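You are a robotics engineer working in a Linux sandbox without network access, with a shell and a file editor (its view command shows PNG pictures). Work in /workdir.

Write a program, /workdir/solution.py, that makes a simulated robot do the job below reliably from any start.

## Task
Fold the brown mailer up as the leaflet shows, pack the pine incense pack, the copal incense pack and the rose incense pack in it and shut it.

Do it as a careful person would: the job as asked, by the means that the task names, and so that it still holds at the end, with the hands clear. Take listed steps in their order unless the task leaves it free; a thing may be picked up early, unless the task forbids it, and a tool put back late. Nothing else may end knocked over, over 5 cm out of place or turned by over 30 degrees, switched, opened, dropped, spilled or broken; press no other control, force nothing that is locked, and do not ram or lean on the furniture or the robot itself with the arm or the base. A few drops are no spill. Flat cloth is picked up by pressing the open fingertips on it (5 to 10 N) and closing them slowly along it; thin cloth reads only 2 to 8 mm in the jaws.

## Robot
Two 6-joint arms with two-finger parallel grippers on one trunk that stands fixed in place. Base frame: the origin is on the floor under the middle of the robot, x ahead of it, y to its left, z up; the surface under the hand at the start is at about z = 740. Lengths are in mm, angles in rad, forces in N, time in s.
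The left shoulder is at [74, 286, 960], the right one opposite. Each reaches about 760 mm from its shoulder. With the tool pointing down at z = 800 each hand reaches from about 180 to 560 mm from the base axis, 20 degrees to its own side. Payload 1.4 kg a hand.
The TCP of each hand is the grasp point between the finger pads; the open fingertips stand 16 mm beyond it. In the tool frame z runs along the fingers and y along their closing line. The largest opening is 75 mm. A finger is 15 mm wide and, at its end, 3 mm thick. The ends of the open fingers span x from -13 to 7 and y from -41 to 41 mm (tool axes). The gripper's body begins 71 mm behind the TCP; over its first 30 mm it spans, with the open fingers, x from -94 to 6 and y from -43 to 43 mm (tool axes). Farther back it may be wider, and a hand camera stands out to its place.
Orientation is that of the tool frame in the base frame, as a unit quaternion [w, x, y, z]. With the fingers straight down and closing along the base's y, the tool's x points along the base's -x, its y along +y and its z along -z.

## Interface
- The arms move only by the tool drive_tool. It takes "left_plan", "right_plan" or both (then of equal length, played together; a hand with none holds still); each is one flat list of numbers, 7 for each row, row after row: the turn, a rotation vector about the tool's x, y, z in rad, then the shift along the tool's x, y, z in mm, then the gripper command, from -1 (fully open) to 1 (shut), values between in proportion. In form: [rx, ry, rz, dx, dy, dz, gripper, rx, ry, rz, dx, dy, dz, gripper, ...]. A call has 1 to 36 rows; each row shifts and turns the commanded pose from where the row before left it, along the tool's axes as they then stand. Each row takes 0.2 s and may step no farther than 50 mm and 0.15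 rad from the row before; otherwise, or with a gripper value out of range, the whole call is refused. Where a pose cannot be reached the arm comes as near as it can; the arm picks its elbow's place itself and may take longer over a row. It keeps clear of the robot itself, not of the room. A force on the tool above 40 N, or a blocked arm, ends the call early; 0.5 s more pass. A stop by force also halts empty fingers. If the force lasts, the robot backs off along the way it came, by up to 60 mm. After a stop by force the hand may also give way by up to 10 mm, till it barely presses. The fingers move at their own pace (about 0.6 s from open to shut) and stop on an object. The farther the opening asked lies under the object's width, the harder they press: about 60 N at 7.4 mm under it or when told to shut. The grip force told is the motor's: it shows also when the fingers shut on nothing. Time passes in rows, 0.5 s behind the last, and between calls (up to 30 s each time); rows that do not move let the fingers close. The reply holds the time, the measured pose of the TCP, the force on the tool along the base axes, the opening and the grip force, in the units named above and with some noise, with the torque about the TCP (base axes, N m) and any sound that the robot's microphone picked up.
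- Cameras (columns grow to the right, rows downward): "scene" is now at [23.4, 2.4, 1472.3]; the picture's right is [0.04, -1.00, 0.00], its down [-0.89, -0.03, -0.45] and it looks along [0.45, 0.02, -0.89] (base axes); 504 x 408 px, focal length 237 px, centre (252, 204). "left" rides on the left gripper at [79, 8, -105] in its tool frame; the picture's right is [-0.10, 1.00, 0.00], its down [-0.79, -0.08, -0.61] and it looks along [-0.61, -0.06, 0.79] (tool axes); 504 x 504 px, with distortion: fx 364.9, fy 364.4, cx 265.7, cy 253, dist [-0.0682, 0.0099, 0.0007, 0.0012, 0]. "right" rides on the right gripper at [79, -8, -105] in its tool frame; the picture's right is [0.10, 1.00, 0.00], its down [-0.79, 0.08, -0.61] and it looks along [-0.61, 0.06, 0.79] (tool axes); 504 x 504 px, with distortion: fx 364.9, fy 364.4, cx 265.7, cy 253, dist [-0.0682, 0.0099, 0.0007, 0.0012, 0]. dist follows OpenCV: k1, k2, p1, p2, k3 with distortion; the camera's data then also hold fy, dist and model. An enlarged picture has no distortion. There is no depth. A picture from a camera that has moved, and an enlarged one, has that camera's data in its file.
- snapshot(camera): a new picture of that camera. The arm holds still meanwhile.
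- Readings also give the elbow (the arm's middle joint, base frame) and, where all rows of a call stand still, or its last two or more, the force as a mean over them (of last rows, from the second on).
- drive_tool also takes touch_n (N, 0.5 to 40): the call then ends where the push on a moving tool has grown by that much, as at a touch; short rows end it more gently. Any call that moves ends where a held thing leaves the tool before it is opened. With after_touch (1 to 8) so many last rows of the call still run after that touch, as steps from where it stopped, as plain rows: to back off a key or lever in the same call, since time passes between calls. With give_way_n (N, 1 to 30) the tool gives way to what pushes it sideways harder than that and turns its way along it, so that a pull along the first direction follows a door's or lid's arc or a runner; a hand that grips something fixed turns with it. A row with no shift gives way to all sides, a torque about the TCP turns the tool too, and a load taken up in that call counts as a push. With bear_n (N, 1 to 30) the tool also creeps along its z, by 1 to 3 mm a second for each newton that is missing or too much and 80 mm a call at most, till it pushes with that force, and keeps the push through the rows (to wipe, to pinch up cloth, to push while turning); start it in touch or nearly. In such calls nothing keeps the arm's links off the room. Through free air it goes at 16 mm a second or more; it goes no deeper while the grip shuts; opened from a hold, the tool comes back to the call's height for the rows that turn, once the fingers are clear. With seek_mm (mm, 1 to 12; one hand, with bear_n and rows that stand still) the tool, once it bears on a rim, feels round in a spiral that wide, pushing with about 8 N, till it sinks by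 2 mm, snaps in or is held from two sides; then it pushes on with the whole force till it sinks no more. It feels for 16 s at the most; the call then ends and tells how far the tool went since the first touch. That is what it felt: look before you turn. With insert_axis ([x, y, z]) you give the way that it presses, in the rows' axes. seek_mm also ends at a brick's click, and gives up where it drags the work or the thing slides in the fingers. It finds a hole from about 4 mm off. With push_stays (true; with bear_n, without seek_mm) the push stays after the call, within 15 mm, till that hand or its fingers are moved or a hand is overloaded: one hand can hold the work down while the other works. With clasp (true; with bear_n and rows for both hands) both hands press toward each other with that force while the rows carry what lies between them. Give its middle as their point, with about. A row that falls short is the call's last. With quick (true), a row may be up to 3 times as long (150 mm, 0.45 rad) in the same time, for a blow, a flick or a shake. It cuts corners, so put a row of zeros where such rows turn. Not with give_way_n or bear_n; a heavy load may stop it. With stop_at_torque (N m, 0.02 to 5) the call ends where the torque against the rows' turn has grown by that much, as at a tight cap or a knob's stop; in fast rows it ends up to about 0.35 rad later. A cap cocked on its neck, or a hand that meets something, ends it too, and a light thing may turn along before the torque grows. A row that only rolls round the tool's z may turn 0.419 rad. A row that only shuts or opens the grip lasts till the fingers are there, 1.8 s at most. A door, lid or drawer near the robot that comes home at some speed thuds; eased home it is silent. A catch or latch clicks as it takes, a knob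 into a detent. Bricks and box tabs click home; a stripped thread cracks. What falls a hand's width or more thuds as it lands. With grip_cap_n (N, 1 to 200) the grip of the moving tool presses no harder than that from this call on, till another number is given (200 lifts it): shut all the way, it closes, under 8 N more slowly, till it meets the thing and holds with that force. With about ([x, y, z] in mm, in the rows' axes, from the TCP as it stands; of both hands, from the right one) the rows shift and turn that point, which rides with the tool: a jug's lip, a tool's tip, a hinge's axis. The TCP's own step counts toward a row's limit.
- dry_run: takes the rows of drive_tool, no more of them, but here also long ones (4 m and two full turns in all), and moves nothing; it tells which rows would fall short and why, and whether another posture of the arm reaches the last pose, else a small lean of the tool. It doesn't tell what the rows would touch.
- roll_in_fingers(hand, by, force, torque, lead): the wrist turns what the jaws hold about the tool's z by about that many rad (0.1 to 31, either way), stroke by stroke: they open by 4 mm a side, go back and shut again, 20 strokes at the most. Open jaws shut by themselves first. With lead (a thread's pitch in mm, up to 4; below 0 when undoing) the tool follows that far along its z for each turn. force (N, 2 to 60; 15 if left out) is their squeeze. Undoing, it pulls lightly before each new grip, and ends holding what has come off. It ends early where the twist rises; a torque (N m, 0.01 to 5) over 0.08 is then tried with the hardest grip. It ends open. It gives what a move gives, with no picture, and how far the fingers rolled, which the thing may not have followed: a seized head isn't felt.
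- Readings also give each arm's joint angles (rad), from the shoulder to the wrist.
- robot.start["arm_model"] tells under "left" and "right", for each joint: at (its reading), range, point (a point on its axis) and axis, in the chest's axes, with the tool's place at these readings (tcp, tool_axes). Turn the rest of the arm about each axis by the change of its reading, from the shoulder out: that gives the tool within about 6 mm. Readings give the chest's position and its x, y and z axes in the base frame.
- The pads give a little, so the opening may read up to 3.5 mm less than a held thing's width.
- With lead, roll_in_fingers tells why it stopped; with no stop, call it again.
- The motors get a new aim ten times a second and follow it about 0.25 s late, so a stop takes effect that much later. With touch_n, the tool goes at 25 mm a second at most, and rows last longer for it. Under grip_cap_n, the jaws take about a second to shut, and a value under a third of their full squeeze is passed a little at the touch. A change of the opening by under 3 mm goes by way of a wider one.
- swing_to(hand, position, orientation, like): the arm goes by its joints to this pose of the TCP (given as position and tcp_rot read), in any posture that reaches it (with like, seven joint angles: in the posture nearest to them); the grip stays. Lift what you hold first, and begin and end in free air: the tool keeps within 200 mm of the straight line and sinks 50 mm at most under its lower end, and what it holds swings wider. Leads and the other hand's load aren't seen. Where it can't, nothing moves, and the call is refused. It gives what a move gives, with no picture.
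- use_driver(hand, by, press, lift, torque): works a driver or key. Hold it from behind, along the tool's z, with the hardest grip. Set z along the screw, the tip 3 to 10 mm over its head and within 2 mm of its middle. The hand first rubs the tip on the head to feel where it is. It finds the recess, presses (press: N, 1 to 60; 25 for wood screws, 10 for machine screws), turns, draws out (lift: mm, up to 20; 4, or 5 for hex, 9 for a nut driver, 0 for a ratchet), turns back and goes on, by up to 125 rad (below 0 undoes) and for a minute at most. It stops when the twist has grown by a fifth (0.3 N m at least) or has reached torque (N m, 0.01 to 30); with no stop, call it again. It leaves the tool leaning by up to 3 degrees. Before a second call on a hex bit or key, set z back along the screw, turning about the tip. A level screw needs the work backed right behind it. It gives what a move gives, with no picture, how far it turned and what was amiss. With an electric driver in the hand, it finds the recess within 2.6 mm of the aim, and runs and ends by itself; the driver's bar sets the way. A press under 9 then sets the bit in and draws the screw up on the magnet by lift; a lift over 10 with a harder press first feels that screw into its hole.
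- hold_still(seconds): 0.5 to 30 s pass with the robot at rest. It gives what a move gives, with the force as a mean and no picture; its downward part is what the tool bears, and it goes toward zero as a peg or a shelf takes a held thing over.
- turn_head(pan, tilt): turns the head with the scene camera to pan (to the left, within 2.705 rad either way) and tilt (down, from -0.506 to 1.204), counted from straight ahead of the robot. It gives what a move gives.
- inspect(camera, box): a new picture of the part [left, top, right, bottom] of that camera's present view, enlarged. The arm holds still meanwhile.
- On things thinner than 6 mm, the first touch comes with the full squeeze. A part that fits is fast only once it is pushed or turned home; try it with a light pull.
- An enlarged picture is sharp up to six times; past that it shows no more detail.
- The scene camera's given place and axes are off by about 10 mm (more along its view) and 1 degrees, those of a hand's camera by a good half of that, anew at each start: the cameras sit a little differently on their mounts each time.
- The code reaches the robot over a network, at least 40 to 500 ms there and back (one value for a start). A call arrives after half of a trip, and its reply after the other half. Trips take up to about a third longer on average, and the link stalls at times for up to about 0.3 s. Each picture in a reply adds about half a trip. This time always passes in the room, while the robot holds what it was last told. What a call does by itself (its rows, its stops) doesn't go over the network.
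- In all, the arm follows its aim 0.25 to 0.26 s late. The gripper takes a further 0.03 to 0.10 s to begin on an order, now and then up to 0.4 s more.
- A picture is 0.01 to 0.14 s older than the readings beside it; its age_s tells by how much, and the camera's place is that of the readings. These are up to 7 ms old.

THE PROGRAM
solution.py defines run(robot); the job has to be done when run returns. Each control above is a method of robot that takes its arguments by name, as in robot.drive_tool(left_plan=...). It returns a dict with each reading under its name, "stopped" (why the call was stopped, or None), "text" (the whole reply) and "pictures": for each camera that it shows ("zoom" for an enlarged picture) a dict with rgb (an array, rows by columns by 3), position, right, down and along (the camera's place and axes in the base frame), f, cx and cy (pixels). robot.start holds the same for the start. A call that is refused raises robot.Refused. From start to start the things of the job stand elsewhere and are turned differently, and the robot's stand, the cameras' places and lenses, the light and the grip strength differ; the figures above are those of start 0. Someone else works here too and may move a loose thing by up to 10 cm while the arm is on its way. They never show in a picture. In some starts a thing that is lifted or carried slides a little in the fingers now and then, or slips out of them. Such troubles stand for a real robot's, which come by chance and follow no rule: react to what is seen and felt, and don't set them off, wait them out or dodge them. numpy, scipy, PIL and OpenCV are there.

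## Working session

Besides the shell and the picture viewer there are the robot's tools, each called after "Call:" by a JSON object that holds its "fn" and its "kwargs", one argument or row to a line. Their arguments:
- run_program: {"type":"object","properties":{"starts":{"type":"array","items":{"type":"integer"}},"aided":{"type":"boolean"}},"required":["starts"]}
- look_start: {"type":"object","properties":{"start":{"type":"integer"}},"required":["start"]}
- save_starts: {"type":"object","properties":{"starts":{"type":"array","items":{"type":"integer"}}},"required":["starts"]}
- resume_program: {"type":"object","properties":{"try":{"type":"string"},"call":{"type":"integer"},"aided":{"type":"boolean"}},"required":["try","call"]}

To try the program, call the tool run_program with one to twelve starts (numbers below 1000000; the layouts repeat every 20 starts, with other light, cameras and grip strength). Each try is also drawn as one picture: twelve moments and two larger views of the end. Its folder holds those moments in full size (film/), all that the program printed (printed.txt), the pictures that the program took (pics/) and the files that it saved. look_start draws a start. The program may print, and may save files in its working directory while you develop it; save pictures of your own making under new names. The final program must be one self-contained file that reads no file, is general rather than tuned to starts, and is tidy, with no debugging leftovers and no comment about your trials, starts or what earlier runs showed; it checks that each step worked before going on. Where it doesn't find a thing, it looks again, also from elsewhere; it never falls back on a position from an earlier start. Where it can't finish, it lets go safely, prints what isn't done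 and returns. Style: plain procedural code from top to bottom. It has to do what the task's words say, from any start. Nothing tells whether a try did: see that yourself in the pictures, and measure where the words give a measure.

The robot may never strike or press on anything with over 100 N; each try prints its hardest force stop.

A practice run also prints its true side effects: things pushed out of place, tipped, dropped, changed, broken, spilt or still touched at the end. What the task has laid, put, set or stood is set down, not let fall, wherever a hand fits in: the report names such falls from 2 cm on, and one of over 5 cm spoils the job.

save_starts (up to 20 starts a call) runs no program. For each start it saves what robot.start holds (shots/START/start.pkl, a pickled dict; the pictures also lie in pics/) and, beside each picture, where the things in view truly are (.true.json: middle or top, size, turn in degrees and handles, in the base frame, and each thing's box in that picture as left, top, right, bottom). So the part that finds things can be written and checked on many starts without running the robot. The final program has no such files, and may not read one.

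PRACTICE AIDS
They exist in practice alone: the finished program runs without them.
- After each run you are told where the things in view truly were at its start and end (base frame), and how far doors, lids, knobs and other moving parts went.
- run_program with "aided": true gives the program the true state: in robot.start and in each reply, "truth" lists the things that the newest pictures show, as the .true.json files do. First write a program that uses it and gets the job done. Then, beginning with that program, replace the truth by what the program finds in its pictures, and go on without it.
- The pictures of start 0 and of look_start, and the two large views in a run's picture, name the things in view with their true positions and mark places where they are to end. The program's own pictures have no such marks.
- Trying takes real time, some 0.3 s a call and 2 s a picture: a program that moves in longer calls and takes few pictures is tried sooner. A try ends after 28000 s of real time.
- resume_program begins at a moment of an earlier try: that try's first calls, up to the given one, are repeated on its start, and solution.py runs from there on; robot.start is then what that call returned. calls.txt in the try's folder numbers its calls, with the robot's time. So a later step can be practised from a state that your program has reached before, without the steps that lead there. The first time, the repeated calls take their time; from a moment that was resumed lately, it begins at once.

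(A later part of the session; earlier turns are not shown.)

```bash
cd /workdir && cat src/a_math.py src/c_arm.py
```

```text
"""Fold a roll-end mailer with two arms, pack three incense packs in it and shut it."""
import re

import cv2
import numpy as np
from scipy.ndimage import map_coordinates
from scipy.optimize import least_squares
from scipy.spatial.transform import Rotation

# ---------------------------------------------------------------- geometry (mm, degrees)

TABLE = 740.0
SIDE = {"left": 1, "right": -1}
OTHER = {"left": "right", "right": "left"}
DOWN = np.diag([-1.0, 1.0, -1.0])
TIP = np.array([0.0, 0.0, 16.0])


def vec(*x):
    return np.array(x, float)


def unit(v):
    v = np.asarray(v, float)
    return v / np.linalg.norm(v, axis=-1, keepdims=True)


def rot(w):
    return cv2.Rodrigues(np.asarray(w, float))[0]


def rotvec(R):
    return Rotation.from_matrix(R).as_rotvec()


def turn(axis, degrees):
    return rot(unit(axis) * np.radians(degrees))


def rx(degrees):
    return turn((1, 0, 0), degrees)


def ry(degrees):
    return turn((0, 1, 0), degrees)


def rz(degrees):
    return turn((0, 0, 1), degrees)


def cos(degrees):
    return np.cos(np.radians(degrees))


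def sin(degrees):
    return np.sin(np.radians(degrees))


def frame(z, x):
    """Tool axes with the fingers along z and the camera side towards x."""
    z = unit(z)
    x = unit(np.asarray(x, float) - z * (z @ x))
    return np.c_[x, np.cross(z, x), z]


# ---------------------------------------------------------------- arm kinematics

JOINT_POINT = np.array([[0, 0, 0], [20, 0, 0], [20, 0, 264], [-40, 0, 509], [-79.5, 0, 583], [-40, 0, 583]])
JOINT_AXIS = np.array([[0, 0, 1], [0, 1, 0], [0, 1, 0], [0, 1, 0], [1, 0, 0], [0, 0, 1]], float)
JOINT_LOW = vec(-2.58, -1.535, 0.035, -1.535, -1.535, -2.059)
JOINT_HIGH = vec(2.58, 2.059, 3.054, 1.535, 1.535, 2.059)
LINK_MASS = ((1, (20, 0, 132), 1.5), (2, (-35, 0, 385), 1.0), (3, (-60, 0, 560), 0.5),
             (4, (-45, 0, 590), 0.4), (5, (-40, 0, 660), 0.7))
WRIST_TO_TCP = vec(44, 0, 166.25)


def shoulder(hand):
    return vec(60, 300 * SIDE[hand], 960)


def joints_for(hand, p, R):
    """Joint angles (zero: arm straight up) for a TCP pose; beyond reach, the stretched arm."""
    w = p - R @ WRIST_TO_TCP - shoulder(hand)
    swing = np.arctan2(w[1], w[0])
    local = rot((0, 0, -swing)) @ R
    yaw = -np.arcsin(np.clip(local[1, 2], -1, 1))
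    pitch = (np.arctan2(local[0, 2], local[2, 2]) + 0.5) % (2 * np.pi) - 0.5
    rest = (rot((0, pitch, 0)) @ rot((yaw, 0, 0))).T @ local
    x = np.hypot(w[0], w[1]) - 20 - 74 * np.sin(pitch)
    z = w[2] - 74 * np.cos(pitch)
    upper, fore = 264, np.hypot(60, 245)
    bend = np.arccos(np.clip((x * x + z * z - upper ** 2 - fore ** 2) / (2 * upper * fore), -1, 1))
    lift = np.arctan2(x, z) - np.arctan2(fore * np.sin(bend), upper + fore * np.cos(bend))
    elbow = bend + np.arctan2(60, 245)
    return vec(swing, lift, elbow, pitch - lift - elbow, yaw, np.arctan2(rest[1, 0], rest[0, 0]))


def reach_margin(hand, p, R):
    """How far (rad) the nearest joint is from its end; the stretched elbow counts as an end."""
    q = joints_for(hand, p, R)
    return min((q - JOINT_LOW).min(), (JOINT_HIGH - q).min(), q[2] - 0.45)


# Balls (centre in tool axes from the fingertips, radius) that stand for the hand behind its fingers.
HAND_BALLS = np.array([(x, y, -102, 17) for x in (-8, -80) for y in (-30, 30)]
                      + [(85, 0, -129, 22), (-44, 0, -150, 32), (-44, 0, -185, 45)], float)


def room_margin(tip, R):
    """How far the hand is from the table and from the robot's own plate, which overhangs the table."""
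    x, _, z = (tip + HAND_BALLS[:, :3] @ R.T).T
    return (np.minimum(np.maximum(x - 162, z - 852), z - TABLE) - HAND_BALLS[:, 3]).min()


def links_at(hand, q):
    R, t, links = np.eye(3), shoulder(hand), []
    for point, axis, angle in zip(JOINT_POINT, JOINT_AXIS, q):
        step = rot(axis * angle)
        t = t + R @ (point - step @ point)
        R = R @ step
        links.append((R, t))
    return links


def tool_at(hand, q):
    R, t = links_at(hand, q)[-1]
    return t + R @ (JOINT_POINT[5] + WRIST_TO_TCP), R


def weight_torques(hand, q):
    links = links_at(hand, q)
    points = np.array([t + R @ p for (R, t), p in zip(links, JOINT_POINT)])
    axes = np.array([R @ a for (R, _), a in zip(links, JOINT_AXIS)])
    torque = np.zeros(6)
    for k, centre, mass in LINK_MASS:
        arm = links[k][1] + links[k][0] @ centre - points[:k + 1]
        torque[:k + 1] += 9.81e-3 * mass * (arm[:, 0] * axes[:k + 1, 1] - arm[:, 1] * axes[:k + 1, 0])
    return torque


# ---------------------------------------------------------------- where the arms truly are
# An arm's calibration: joint offsets [0:6], sag of joints 2 to 5 [6:10], turn [10:13] and shift [13:16]
# of its foot, turn [16:19] and shift [19:22] of its camera on the mount.

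CALIBRATION_SPREAD = np.r_[[0.05] * 6, 0.003, 0.004, 0.015, 0.015, 0.01, 0.01, 0.03, 20, 20, 5, [0.012] * 3, [6] * 3]
FINGER_CORNER = vec(6.0, 1.5, 15.5)


def camera_mount(hand):
    s = SIDE[hand]
    along = unit((-0.609, -0.0595 * s, 0.791))
    right = unit(np.cross((0, 0, -1), along) * (1, 1, 0))
    return vec(79, 8 * s, -105), np.c_[right, np.cross(along, right), along]


def joint_errors(hand, cal, q):
    return cal[:6] + np.r_[0, cal[6:10] * weight_torques(hand, q)[1:5], 0]


def true_pose(hand, cal, p, R):
    """The TCP's true pose for a pose as the motors read it."""
    q = joints_for(hand, p, R)
    p, R = tool_at(hand, q + joint_errors(hand, cal, q))
    foot = rot(cal[10:13])
    return foot @ (p - shoulder(hand)) + shoulder(hand) + cal[13:16], foot @ R


def motor_pose(hand, cal, p, R):
    """The pose to command so that the TCP truly is at p, R."""
    foot = rot(cal[10:13])
    q = joints_for(hand, foot.T @ (p - shoulder(hand) - cal[13:16]) + shoulder(hand), foot.T @ R)
    return tool_at(hand, q - joint_errors(hand, cal, q - joint_errors(hand, cal, q)))


def true_mount(hand, cal):
    place, axes = camera_mount(hand)
    return place + cal[19:22], rot(cal[16:19]) @ axes


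def true_view(hand, cal, view):
    """A hand camera's view with the camera where it truly is."""
    place, axes = camera_mount(hand)
    R = view["R"] @ axes.T
    R = rot(rotvec(R))
    p, R = true_pose(hand, cal, view["p"] - R @ place, R)
    place, axes = true_mount(hand, cal)
    return dict(view, p=p + R @ place, R=R @ axes)


def fingertip_pixels(views):
    """The two open fingertips, from pictures that show them before changing backgrounds."""
    bright = np.percentile([v["rgb"][..., 0] for v in views], 85, axis=0).astype(np.float32)
    fine = cv2.resize(bright, None, fx=4, fy=4, interpolation=cv2.INTER_CUBIC)
    level = (np.percentile(bright[120:260, 150:380], 70) + np.median(bright[330:400, 110:140])) / 2
    _, labels = cv2.connectedComponents((fine < level).astype(np.uint8))
    dark = (fine < level) & (labels == np.bincount(labels[1800:][labels[1800:] > 0]).argmax())
    tips = []
    for left, right in ((90, 265), (275, 470)):
        rows, columns = np.nonzero(dark[:, 4 * left:4 * right])
        top = rows.min()
        tips.append(((columns[(rows >= top + 6) & (rows <= top + 12)].mean() + 0.5) / 4 + left - 0.5, top / 4 - 0.5))
    return np.array(tips)


def sighting(view, box, edges, x):
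    """A camera pose measured on the blank, with the weights that its accuracy deserves."""
    seen = shifted(view, x)
    steps = np.diag([1e-4] * 3 + [0.03] * 3)
    base = edge_misses(seen, box, edges)
    slope = np.array([(edge_misses(shifted(seen, s), box, edges) - base) / s.max() for s in steps]).T
    spread = np.linalg.inv(slope.T @ slope / 0.6 ** 2) + np.diag([0.002] * 3 + [0.6] * 3) ** 2
    return seen["p"], seen["R"], np.linalg.cholesky(np.linalg.inv(spread)).T


def fit_arm(hand, cal, sightings, tips=None):
    """Calibration that explains the sightings [(view as read, place, axes, weights)] and the fingertips."""
    corners = np.array([FINGER_CORNER * (1, s, 1) + (0, 37.5 * s, 0) for s in (-1, 1)])

    def misses(cal):
        out = [cal / CALIBRATION_SPREAD]
        for view, p, R, weights in sightings:
            model = true_view(hand, cal, view)
            out.append(weights @ np.r_[rotvec(model["R"] @ R.T), model["p"] - p])
        if tips is not None:
            p, R = true_mount(hand, cal)
            out.append((project(dict(sightings[0][0], p=p, R=R), corners) - tips).ravel() / 0.4)
        return np.concatenate(out)

    fit = least_squares(misses, cal, x_scale=CALIBRATION_SPREAD, loss="soft_l1", f_scale=2.5, max_nfev=15)
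    return fit.x, fit.fun[22:]


# ---------------------------------------------------------------- moving
# A goal for a hand is (fingertip point, tool axes, opening, force that the tips exert), truly, in the room.

ROW_TIME = 0.2
JOINT_STIFFNESS = vec(80, 80, 80, 13, 13, 13)
NO_FORCE = np.zeros(3)


class Failed(Exception):
    """A step that could not be done."""


def new_rig(robot):
    rig = {"robot": robot, "read": robot.start, "head": view_of(robot.start["pictures"]["scene"]),
           "scene": np.zeros(6), "cal": {h: np.zeros(22) for h in SIDE}, "goal": {}, "aim": {}, "trim": {},
           "folds": dict(FLAT), "clicks": 0}
    for hand in SIDE:
        restart_from_here(rig, hand, 75.0)
    return rig


def read_pose(rig, hand):
    w, x, y, z = rig["read"][hand + "_tcp_rot"]
    return np.array(rig["read"][hand + "_position"], float), Rotation.from_quat((x, y, z, w)).as_matrix()


def tip_pose(rig, hand):
    """Where the fingertips are now."""
    p, R = true_pose(hand, rig["cal"][hand], *read_pose(rig, hand))
    return p + R @ TIP, R


def restart_from_here(rig, hand, gap):
    rig["aim"][hand], rig["trim"][hand] = read_pose(rig, hand), np.zeros(3)
    rig["goal"][hand] = (*tip_pose(rig, hand), gap, NO_FORCE)


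def command_for(rig, hand, goal):
    """The pose to command for a goal: the soft joints are led ahead by what the force bends them."""
    tip, R, _, force = goal
    p, R = motor_pose(hand, rig["cal"][hand], tip - R @ TIP, R)
    if not force.any():
        return p, R
    q = joints_for(hand, p, R)
    torque = [np.cross(p + R @ TIP - t - L @ point, force) @ L @ axis / 1000
              for (L, t), point, axis in zip(links_at(hand, q), JOINT_POINT, JOINT_AXIS)]
    return tool_at(hand, q + torque / JOINT_STIFFNESS)


def between(a, b, share):
    return (a[0] + (b[0] - a[0]) * share, a[1] @ rot(rotvec(a[1].T @ b[1]) * share),
            a[2] + (b[2] - a[2]) * share, a[3] + (b[3] - a[3]) * share)


def rows_needed(a, b, speed):
    way = np.linalg.norm(b[0] - a[0]) + 3 * np.linalg.norm(b[3] - a[3])
    return max(1, int(np.ceil(max(way / min(speed * ROW_TIME, 42),
                                  np.linalg.norm(rotvec(a[1].T @ b[1])) / min(speed / 700, 0.135),
                                  abs(b[2] - a[2]) / min(speed * ROW_TIME * 2, 25)) - 1e-6)))


def within_reach(hand, p, R):
    """A pose that the joints allow: the fingertips stay where they are asked, the hand leans if it must."""
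    q, low, high = joints_for(hand, p, R), np.maximum(JOINT_LOW, (-9, -9, 0.3, -9, -9, -9)) + 0.02, JOINT_HIGH - 0.02
    if ((q >= low) & (q <= high)).all():
        return p, R

    def misses(q):
        at, axes = tool_at(hand, q)
        return np.r_[at + axes @ TIP - p - R @ TIP, 25 * rotvec(axes @ R.T)]

    return tool_at(hand, least_squares(misses, np.clip(q, low + 1e-3, high - 1e-3), bounds=(low, high), max_nfev=20).x)


def aim_for(rig, hand, goal):
    p, R = command_for(rig, hand, goal)
    return *within_reach(hand, p + rig["trim"][hand], R), goal[2], NO_FORCE


def plan_for(rig, hand, steps):
    rows = []
    for goal, (p, R, gap, _) in steps:
        p0, R0 = rig["aim"][hand]
        rows += [*rotvec(R0.T @ R), *R0.T @ (p - p0), np.clip(1 - gap / 37.5, -1, 1)]
        rig["aim"][hand], rig["goal"][hand] = (p, R), goal
    return [float(x) for x in rows]


def steps_for(rig, speed, paths):
    """Each hand's path cut into rows: the goal and the pose to command for it."""
    steps = {hand: [(rig["goal"][hand], (*rig["aim"][hand], rig["goal"][hand][2], NO_FORCE))] for hand in paths}
    for k in range(max(len(path) for path in paths.values())):
        legs = {hand: (steps[hand][-1][0], path[min(k, len(path) - 1)]) for hand, path in paths.items()}
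        count = max(rows_needed(a, b, speed) for a, b in legs.values())
        for i in range(count):
            goals = {hand: between(a, b, (i + 1) / count) for hand, (a, b) in legs.items()}
            aims = {hand: (steps[hand][-1][1], aim_for(rig, hand, goal)) for hand, goal in goals.items()}
            parts = int(max(max(np.linalg.norm(b[0] - a[0]) / 49, np.linalg.norm(rotvec(a[1].T @ b[1])) / 0.148)
                            for a, b in aims.values())) + 1
            for hand, (a, b) in aims.items():
                steps[hand] += [(goals[hand], between(a, b, (j + 1) / parts)) for j in range(parts)]
    return {hand: rows[1:] for hand, rows in steps.items()}


def drive(rig, speed=120.0, pause=0, cap=None, **paths):
    """Lead one or both hands through lists of goals, in step, at no more than speed (mm/s)."""
    steps = {hand: rows + rows[-1:] * pause for hand, rows in steps_for(rig, speed, paths).items()}
    count = min(len(rows) for rows in steps.values())
    for first in range(0, count, 36):
        plans = {hand + "_plan": plan_for(rig, hand, rows[first:first + 36]) for hand, rows in steps.items()}
        rig["read"] = rig["robot"].drive_tool(**plans, **({"grip_cap_n": cap} if cap else {}))
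        rig["clicks"] += "heard: click" in rig["read"]["text"]
        stop = rig["read"]["stopped"] or ""
        if stop or "out of reach" in rig["read"]["text"]:
            row = re.search(r"row (\d+)", stop)
            done = min(first + int(row.group(1)) if row else count, count) - 1
            for hand in paths:
                restart_from_here(rig, hand, steps[hand][done][0][2])
            if "left the tool" not in stop:
                return False
            return drive(rig, speed, **{hand: [goal for goal, _ in rows[min(done + 1, count - 1):]] for hand, rows in steps.items()})
    return True


def grip(rig, hand, gap, cap=200):
    """Move the fingers alone, pressing no harder than cap (N); gives the opening."""
    tip, R, _, force = rig["goal"][hand]
    rig["goal"][hand] = tip, R, gap, force
    drive(rig, cap=cap, **{hand: [rig["goal"][hand]]})
    return rig["read"][hand + "_opening"]


def travel(rig, speed=220.0, pause=0, **goals):
    """A long way through free air: the tips go straight, the wrists turn as their joints allow."""
    paths = {}
    for hand, goal in goals.items():
        a, b = (joints_for(hand, g[0] - g[1] @ TIP, g[1]) for g in (rig["goal"][hand], goal))
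        steps = [between(rig["goal"][hand], goal, share) + (share,) for share in (1 / 3, 2 / 3)]
        paths[hand] = [(p, tool_at(hand, a + (b - a) * share)[1], gap, NO_FORCE) for p, _, gap, _, share in steps] + [goal]
        rig["trim"][hand] = np.zeros(3)
    return drive(rig, speed, pause, **paths)


def settle(rig, *hands):
    """In free air: take up most of what the soft joints leave between goal and reading."""
    for hand in hands:
        rig["trim"][hand] = rig["trim"][hand] + 0.6 * np.clip(rig["goal"][hand][0] - tip_pose(rig, hand)[0], -12, 12)
    drive(rig, **{hand: [rig["goal"][hand]] for hand in hands})


def look(rig, hand):
    return true_view(hand, rig["cal"][hand], view_of(rig["robot"].snapshot(camera=hand)["pictures"][hand]))


def look_down(rig, centre, half_width):
    """An enlarged view from the head of the place around a point."""
    whole = shifted(rig["head"], rig["scene"])
    x, y = project(whole, np.asarray(centre, float))
    w = half_width * whole["f"][0] / ((centre - whole["p"]) @ whole["R"][:, 2])
    w = min(w, 250)
    x, y = np.clip(x, w, 504 - w), np.clip(y, 0.81 * w, 408 - 0.81 * w)
    reply = rig["robot"].inspect(camera="scene", box=[int(x - w), int(y - 0.81 * w), int(x + w), int(y + 0.81 * w)])
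    return shifted(view_of(reply["pictures"]["zoom"]), rig["scene"])


def park_pose(hand):
    return vec(290, 430 * SIDE[hand], 960), rz(-30 * SIDE[hand]) @ DOWN, 75.0, NO_FORCE
```

```bash
cd /workdir && cat src/f_fold.py
```

```text
# ---------------------------------------------------------------- folding: shared means
# Places and directions are written for the left side and mirrored for the right.

CREASE_STIFFNESS = 0.064
PINCH_PRESS = 24.0
HOLD_PRESS = 24.0


def mirrored(side, point):
    return vec(*point) * (1, SIDE[side], 1)


def mirrored_axes(side, R):
    return frame(mirrored(side, R[:, 2]), mirrored(side, R[:, 0]))


def leaning(side, lean, towards, camera):
    """Tool axes of a hand that leans from upright towards a compass direction (0: the lid, 90: its own side),
    with the camera towards another."""
    return frame(-mirrored(side, (sin(lean) * cos(towards), sin(lean) * sin(towards), cos(lean))),
                 mirrored(side, (cos(camera), sin(camera), 0)))


def box_goal(rig, tip, R, gap=0.0, force=NO_FORCE):
    spin = rz(rig["box"][2])
    return in_room(rig["box"], tip), spin @ R, gap, spin @ force


def tip_in_box(rig, hand):
    return in_box(rig["box"], tip_pose(rig, hand)[0])


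def set_after(angle):
    """The angle to which a crease springs back from a fold."""
    return float(np.clip(0.66 * angle - 12, 0, 71))


def crease_moment(name, rest, angle):
    """What it takes (N mm) to hold a crease that rests at one angle at another."""
    _, crease, outward, outline = PANELS[name]
    ends = [p @ vec(outward[1], outward[0]) for p in np.array(outline) if abs((p - crease) @ outward) < 0.1]
    return CREASE_STIFFNESS * np.ptp(ends) * max(angle - max(rest, set_after(angle)), 0)


def above(goal, height):
    """The same pose without force, drawn back along the fingers until it is this high over the table."""
    tip, R, gap, _ = goal
    return tip - R[:, 2] * (TABLE + height - tip[2]) / -R[2, 2], R, gap, NO_FORCE


def lifted(goal, height):
    return vec(*goal[0][:2], TABLE + height), goal[1], goal[2], NO_FORCE


def hold_down(rig, hand, point, R, press=HOLD_PRESS, hover=14):
    """Pin the mailer to the table with shut fingertips."""
    goal = box_goal(rig, (*point, CARD + 3), R)
    travel(rig, **{hand: lifted(goal, min(110, rig["goal"][hand][0][2] - TABLE))})
    drive(rig, **{hand: [lifted(goal, hover)]})
    settle(rig, hand)
    rig["hold"] = hand, goal, press
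    drive(rig, 70, **{hand: [goal, holding(rig, NO_FORCE)]})


def holding(rig, push):
    """The holding hand's goal while the other hand pushes the mailer with this force."""
    _, (tip, R, gap, _), press = rig["hold"]
    return tip, R, gap, vec(-0.7 * push[0], -0.7 * push[1], -press)


def drive_held(rig, speed, hand, path, **options):
    return drive(rig, speed, **options, **{hand: path, rig["hold"][0]: [holding(rig, goal[3]) for goal in path]})


def let_go(rig, height=110, gap=0.0):
    hand, goal, _ = rig.pop("hold")
    free = goal[0], goal[1], gap, NO_FORCE
    drive(rig, 150, **{hand: [goal, free, lifted(free, max(20, goal[0][2] - TABLE)), lifted(free, height)]})


def stand_aside(rig):
    """Both hands go out of the head camera's way, turning only once they are past the lid."""
    near = {hand: 170 - s * in_box(rig["box"], rig["goal"][hand][0])[1] for hand, s in SIDE.items()}
    if max(near.values()) > 40 and rig["folds"]["back"] > 70:
        drive(rig, 220, **{hand: [moved(rig, hand, rig["goal"][hand], (0, max(way, 0), 0))] for hand, way in near.items()})
    travel(rig, **{hand: (vec(330, rig["box"][1] / 2 + 340 * s, 900), rx(-20 * s) @ DOWN, rig["goal"][hand][2], NO_FORCE)
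                   for hand, s in SIDE.items()})


def drag(rig, target, within=(5, 12, 3), hand=None, R=None):
    """Slide the mailer to a place (x, y, turn) with two open fingertips on its floor."""
    for _ in range(4):
        start = rig["box"]
        if (abs(target - start) < within).all():
            return
        hand = hand or ("left" if start[1] + target[1] > 0 else "right")

        def tips(box, press=0):
            return box_goal({"box": box}, (0, 0, CARD + 2), leaning(hand, 12, 90, 90) if R is None else R, 66.0, vec(0, 0, -press))

        def place():
            tip, R = tip_pose(rig, hand)
            return vec(*tip[:2], np.degrees(np.arctan2(R[1, 0], R[0, 0])))

        travel(rig, **{hand: lifted(tips(start), 120)})
        drive(rig, 160, **{hand: [lifted(tips(start), 16)]})
        drive(rig, 70, **{hand: [tips(start), tips(start, 11)]})
        first, aim = place(), start
        for _ in range(4):
            left = target - rig["box"]
            if (abs(left) < np.multiply(within, 0.4)).all():
                break
            aim = aim + left + 4 * np.r_[unit(left[:2] + 1e-6), 0]
            drive(rig, 70, **{hand: [tips(aim, 11)]})
            rig["box"] = start + place() - first
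        drive(rig, 140, **{hand: [tips(rig["box"], 8), tips(rig["box"]), lifted(tips(rig["box"]), 120)]})
        stand_aside(rig)
        locate(rig)
    raise Failed("the mailer could not be moved into reach")


def pinch_up(rig, side, edge, outward, camera, roll, squeeze):
    """Raise a flat flap: one fingertip pins its crease, the other pinches its edge, and the hand rolls.

    Gives the angle at which the flap then rests, or None if it has slipped."""
    out = vec(*outward, 0)

    def rolled(angle, gap, press, rise=0):
        spin = turn(np.cross(out, (0, 0, 1)), angle)
        inner = vec(*edge, CARD + rise) - out * (71.5 if angle < 0 else 68)
        return box_goal(rig, mirrored(side, inner + spin @ out * (gap or 66) / 2),
                        mirrored_axes(side, spin @ frame((0, 0, -1), (*camera, 0))), gap, vec(0, 0, -press))

    over = rolled(-2.5, 75.0, 0)
    travel(rig, **{side: above(over, 60)})
    drive(rig, **{side: [above(over, 9)]})
    settle(rig, side)
    drive(rig, 70, **{side: [over, rolled(-2.5, 75.0, PINCH_PRESS)]})
    angles, gaps = np.linspace(4, roll, 7), [grip(rig, side, 0.0, squeeze)]
    for part in (angles[:3], angles[3:]):
        drive(rig, 55, **{side: [rolled(a, 0.0, PINCH_PRESS) for a in part]})
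        gaps.append(rig["read"][side + "_opening"])
        if gaps[-1] < 59:
            break
    DEBUG("   pinch gaps", gaps); PEEK(rig, side)
    rest = set_after(part[-1])
    drive(rig, 140, **{side: [rolled((part[-1] + rest) / 2, 0.0, PINCH_PRESS), rolled(rest, 0.0, 10)]})
    grip(rig, side, 75.0)
    last = rolled(rest, 75.0, 0, 2)
    drive(rig, 140, **{side: [last, above(last, 100)]})
    return rest if gaps[-1] >= 59 else None


def push_goal(rig, folds, name, spot, R, moment, lever, riding=(0, 0), clear=0.0):
    """Where shut fingertips push a panel at a flat spot, and with what force.

    While the panel lies flatter than riding[1] degrees its edge, at spot, rides on the fingers riding[0] behind their tips."""
    outward, normal = panel_directions(folds, name)
    back, face = panel_directions(dict(folds, **{name: max(folds[name], riding[1])}), name)
    stand_off = CARD / 2 + clear + 6.3 * abs(face @ R[:, 0]) + 2.7 * abs(face @ R[:, 1])
    tip = on_panel(folds, name, (*spot, CARD / 2)) - riding[0] * back - stand_off * face
    return box_goal(rig, tip, R, 0.0, 0.7 * moment / lever * normal)


def push_fold(rig, hand, name, goal_at, target):
    """Push a panel round to the target angle and ease it back; goal_at gives the hand's goal for an angle and a moment."""
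    rest = rig["folds"][name]
    path = [goal_at(a, crease_moment(name, rest, a)) for a in np.linspace(rest, target, int((target - rest) / 12) + 2)]
    drive_held(rig, 90, hand, path)
    goal, normal = path[-1], unit(path[-1][0] - goal_at(target - 2, crease_moment(name, rest, target))[0])
    for _ in range(3):
        short = (goal[0] - tip_pose(rig, hand)[0]) @ normal
        DEBUG("   push", name, "short %.1f" % short, "miss", in_box(rig["box"], goal[0]) - tip_in_box(rig, hand), rig["read"][hand + "_force"], goal[3])
        if short < 3:
            break
        goal = (*goal[:3], goal[3] + normal * min(0.3 * short, 3))
        drive_held(rig, 90, hand, [goal])
    PEEK(rig, hand)
    rest = max(rest, set_after(target))
    angles = np.linspace(target, rest - 7, int((target - rest) / 15) + 2)[1:]
    drive_held(rig, 160, hand, [goal_at(a, 0.6 * crease_moment(name, rest, a)) for a in angles])
    rig["folds"][name] = rest


def moved(rig, side, goal, step):
    """A goal without force, shifted by a step in the mailer's axes."""
    return goal[0] + rz(rig["box"][2]) @ mirrored(side, step), goal[1], goal[2], NO_FORCE


# ---------------------------------------------------------------- folding the tray

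def lift(rig, side, name, *pinch):
    for _ in range(3):
        rest = pinch_up(rig, side, *pinch)
        if rest:
            rig["folds"][name] = rest
            return
        if "hold" not in rig:
            stand_aside(rig)
            locate(rig)
    raise Failed("the %s wall could not be raised" % name)


def lift_strip(rig, side):
    lift(rig, side, side + " inner", (-24, 260), (0, 1), (-1, 0), 48, 10)


def lift_front(rig, side):
    lift(rig, side, "front", (-118.5, 50), (-1, 0), (0, 1), 40, 14)


def lid_corner_goal(rig, side, angle, moment):
    """Shut fingertips under the lid's far corner, where there is most room, as it carries the back wall along."""
    folds = dict(rig["folds"], back=angle, lid=moment * 0.4 / 13)
    return push_goal(rig, folds, "lid", (211, 84 * SIDE[side]), leaning(side, np.interp(angle, (6, 28), (58, 76)), 100, 190),
                     moment, 160, clear=np.interp(angle, (25, 80), (7, 2)))


def reach_under_lid(rig, side, angle):
    start = lid_corner_goal(rig, side, angle, 0)
    outside = moved(rig, side, start, (-7, 42, 2))
    travel(rig, **{side: lifted(outside, max(110, outside[0][2] - TABLE))})
    drive(rig, 160, **{side: [moved(rig, side, outside, (0, 0, 10))]})
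    settle(rig, side)
    drive(rig, 100, **{side: [outside, start]})


def push_lid_up(rig, side, target):
    push_fold(rig, side, "back", lambda angle, moment: lid_corner_goal(rig, side, angle, moment), target)
    drive(rig, 200, **{side: [moved(rig, side, rig["goal"][side], (0, 110, 0))]})


def lift_back(rig, side):
    """Pressing the raised front wall flat tips the blank, so that the other hand gets under the lid."""
    other = OTHER[side]
    hold_down(rig, other, (-90, -20 * SIDE[side]), leaning(other, 24, 70, 100), 8, 28)
    reach_under_lid(rig, side, 6)
    let_go(rig, 40)
    hold_down(rig, other, (2, 0), leaning(other, 29, 157, 90), 21, 20)
    rig["folds"]["back"] = 6.0
    push_lid_up(rig, side, 102)


def push_front(rig, side, target):
    """One push on the front wall from outside, as deep under its edge as the fingers get."""
    depth = min(71 * sin(rig["folds"]["front"]) - 3, 23)

    def goal_at(angle, moment):
        R = mirrored_axes(side, rx(-22) @ ry(-14) @ rz(-90) @ DOWN)
        return push_goal(rig, dict(rig["folds"], front=angle), "front", (-118.5, 32 * SIDE[side]), R, moment,
                         71 - depth * (angle > 64), (depth, 64))

    outside = moved(rig, side, goal_at(rig["folds"]["front"], 0), (-8 - 0.45 * depth, 0, 0))
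    travel(rig, **{side: lifted(outside, 100)})
    drive(rig, 140, **{side: [moved(rig, side, outside, (0, 0, 14))]})
    settle(rig, side)
    drive(rig, 80, **{side: [outside]})
    push_fold(rig, side, "front", goal_at, target)
    outside = moved(rig, side, rig["goal"][side], (-10, 0, 0))
    drive(rig, 200, **{side: [outside, lifted(outside, 100)]})


def push_ear(rig, side, wall, target):
    """Turn an ear in, from under its edge."""
    name, end = "%s %s ear" % (side, wall), {"front": -1, "back": 1}[wall]
    R = leaning(side, 46, 109, 160) if wall == "back" else leaning(side, 38, 82, 186)

    def goal_at(angle, moment):
        return push_goal(rig, dict(rig["folds"], **{name: angle}), name, (end * 89, 153 * SIDE[side]), R, moment,
                         43 - 16 * (angle > 50), (16, 50))

    start = goal_at(rig["folds"][name], 0)
    outside = moved(rig, side, start, (0, 26, 0))
    travel(rig, **{side: lifted(outside, 110)})
    drive(rig, 160, **{side: [outside]})
    settle(rig, side)
    drive(rig, 90, **{side: [start]})
    push_fold(rig, side, name, goal_at, target)
    outside = moved(rig, side, rig["goal"][side], (0, 22, 5))
    drive(rig, 200, **{side: [outside, above(outside, 110)]})


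# The roll of a side wall: the folds of outer wall, top and inner wall; how far from its crease one fingertip touches
# the inner wall; the hand's lean and opening; the force that it exerts (inwards, upwards).
ROLL = np.array([
    (0, 0, 8, 51, 36, 0, 0, 0), (12, 4, 22, 48, 40, 0, 0.3, 0.6), (30, 8, 36, 48, 47, 20, 0.8, 0.7),
    (46, 9, 40, 52, 53, 75, 1.2, 0.3), (62, 10, 45, 55, 55, 75, 1.5, -0.5), (74, 14, 56, 56, 48, 75, 1.2, -1.5),
    (80, 20, 72, 56, 33, 68, 1.3, -2.8), (83, 26, 86, 55, 26, 59, 1.3, -3.2), (85, 32, 100, 53, 15, 46, 1, -3),
    (88, 42, 113, 50, 3, 28, 0, -1), (90, 70, 107, 48, 0, 12, 0, 0)])


def roll_goal(rig, side, outer, top, inner, reach, lean, gap, inwards, upwards):
    folds = dict(rig["folds"], **{side + " outer": outer, side + " top": top, side + " inner": inner})
    R = rx(-lean * SIDE[side]) @ DOWN
    touch = on_panel(folds, side + " inner", (-31, (191.1 + reach) * SIDE[side], -2.5 * (outer + top + inner < 140)))
    return box_goal(rig, touch + R[:, 1] * SIDE[side] * gap / 2, R, gap, mirrored(side, (0, -inwards, upwards))), folds


def roll_side(rig, side):
    """Raise the outer wall and roll the inner one over the ears until its tab clicks into the floor."""
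    path = [roll_goal(rig, side, *row)[0] for row in ROLL]
    outside = moved(rig, side, lifted(path[0], 7), (0, 28, 0))
    travel(rig, **{side: lifted(outside, 70)})
    drive(rig, 140, **{side: [lifted(outside, 14)]})
    settle(rig, side)
    drive(rig, 70, **{side: [outside, path[0]]})
    drive_held(rig, 70, side, path[1:])
    DEBUG("   roll miss", in_box(rig["box"], path[-1][0]) - tip_in_box(rig, side), live(rig))

    def seated(height, gap, press, tilt=14):
        return box_goal(rig, mirrored(side, (-32, 110, height)), ry(tilt) @ DOWN, gap, vec(0, 0, -press))

    clicks = rig["clicks"]
    drive_held(rig, 70, side, [seated(26, 8.8, 0), seated(7, 8.8, 10)])
    for press in (20, 26, 31):
        drive_held(rig, 60, side, [seated(7, 8.8, press)], pause=1)
        DEBUG("   press", press, tip_in_box(rig, side), rig["read"][side + "_force"], live(rig))
        if rig["clicks"] > clicks:
            break
    rig["folds"].update({"%s %s" % (side, name): 90.0 for name in ("outer", "top", "inner", "front ear", "back ear")})
    drive_held(rig, 120, side, [seated(12, 8.8, 0), seated(16, 26, 0), seated(40, 26, 0, 0), seated(110, 26, 0, -10)])


def front_grip(rig, inner=-47.5, gap=0.0, force=NO_FORCE):
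    """Upright jaws astride the front wall, the inner fingertip on the floor."""
    return box_goal(rig, (inner - gap / 2, 20, CARD + 2), frame((0, 0, -1), (0, 1, 0)), gap, vec(*force))


def keep_front(rig, hand):
    """The hand has the front wall in its jaws: it tells where the mailer is and holds it from now on."""
    drive(rig, 100, pause=1, **{hand: [front_grip(rig, force=(0, 0, -14))]})
    tip, R = tip_pose(rig, hand)
    spin = np.degrees(rotvec(R @ rig["goal"][hand][1].T)[2])
    rig["box"] = vec(*(tip + rz(spin) @ (in_room(rig["box"], (0, 0, 0)) - rig["goal"][hand][0]))[:2], rig["box"][2] + spin)
    DEBUG("   box", rig["box"], rig["read"][hand + "_opening"], live(rig))
    rig["hold"] = hand, front_grip(rig), 20


def square_front(rig):
    """Shut the jaws on the leaning front wall, so that its ears snap under the side walls' tops."""
    over = front_grip(rig, -36, 72.0)
    travel(rig, left=lifted(over, 100))
    settle(rig, "left")
    drive(rig, 110, left=[over, front_grip(rig, -36, 72.0, (0, 0, -8))])
    drive(rig, 35, cap=200, left=[front_grip(rig, -42, 40.0, (-1, 0, -12)), front_grip(rig, -45, 22.0, (-2, 0, -18))])
    for twist, press in ((5, 25), (8, 29), (11, 32), (13, 32)):
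        drive(rig, 45, pause=2, left=[front_grip(rig, force=(-twist, 0, -press))])
        tilt = np.degrees(np.arcsin((tip_pose(rig, "left")[1][:, 2] @ rz(rig["box"][2]))[0]))
        DEBUG("   square", twist, "tilt %.1f" % tilt, tip_in_box(rig, "left"), rig["read"]["left_opening"], live(rig))
        if tilt < 3 and rig["read"]["left_opening"] < 5:
            break
    rig["folds"]["front"] = 90.0
    keep_front(rig, "left")


def take_front(rig, hand):
    over = front_grip(rig, -33.5, 28.0)
    travel(rig, **{hand: lifted(over, 100)})
    settle(rig, hand)
    drive(rig, 130, **{hand: [lifted(over, 12)]})
    grip(rig, hand, 0.0)
    keep_front(rig, hand)


def carry(rig, target):
    """Carry the tray by its front wall to a place (x, y, turn)."""
    hand, start = rig["hold"][0], rig["box"]
    way = [lifted(front_grip({"box": start + (target - start) * share}), CARD + 9) for share in np.linspace(0, 1, 7)]
    drive(rig, 110, **{hand: way})
    settle(rig, hand)
    rig["box"] = np.array(target, float)
    keep_front(rig, hand)


def over_lid(rig, u, gap):
    """The left hand above the upright lid of the mailer that is turned to the left."""
    return in_room(rig["box"], (u, 10, 252)), ry(-24) @ DOWN, gap, NO_FORCE


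def square_back(rig):
    """With the lid to the left, push the back wall upright until its ears snap under the side walls' tops."""
    def pusher(u, force=0):
        return box_goal(rig, (u, -5, 63), leaning("left", 82, 0, 90), 0.0, vec(-force, 0, 0))

    start = 62 + 63 / np.tan(np.radians(rig["folds"]["back"] - 6))
    behind = max(start + 70, 80 + 228 * cos(rig["folds"]["back"] - 6))
    drive(rig, 220, left=[over_lid(rig, behind, 0.0)])
    travel(rig, left=lifted(pusher(behind), 130))
    drive(rig, 160, left=[lifted(pusher(behind - 20), 70), pusher(start + 10)])
    settle(rig, "left")
    drive(rig, 70, left=[pusher(start), pusher(68, 4)], right=[front_grip(rig, force=(0, 0, -28))])
    for force in (13, 18, 22, 26, 30):
        drive(rig, 70, pause=1, left=[pusher(54, force)], right=[front_grip(rig, force=(0.2 * force, 0, -28))])
        width = (tip_in_box(rig, "left") - tip_in_box(rig, "right"))[0]
        DEBUG("   square", force, "width %.1f" % width, tip_in_box(rig, "left"), tip_in_box(rig, "right"), live(rig))
        if width < 96:
            break
    rig["folds"]["back"] = 90.0
    drive(rig, 160, left=[pusher(56), pusher(90), lifted(pusher(130), 130)], right=[front_grip(rig, force=(0, 0, -14))])
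```

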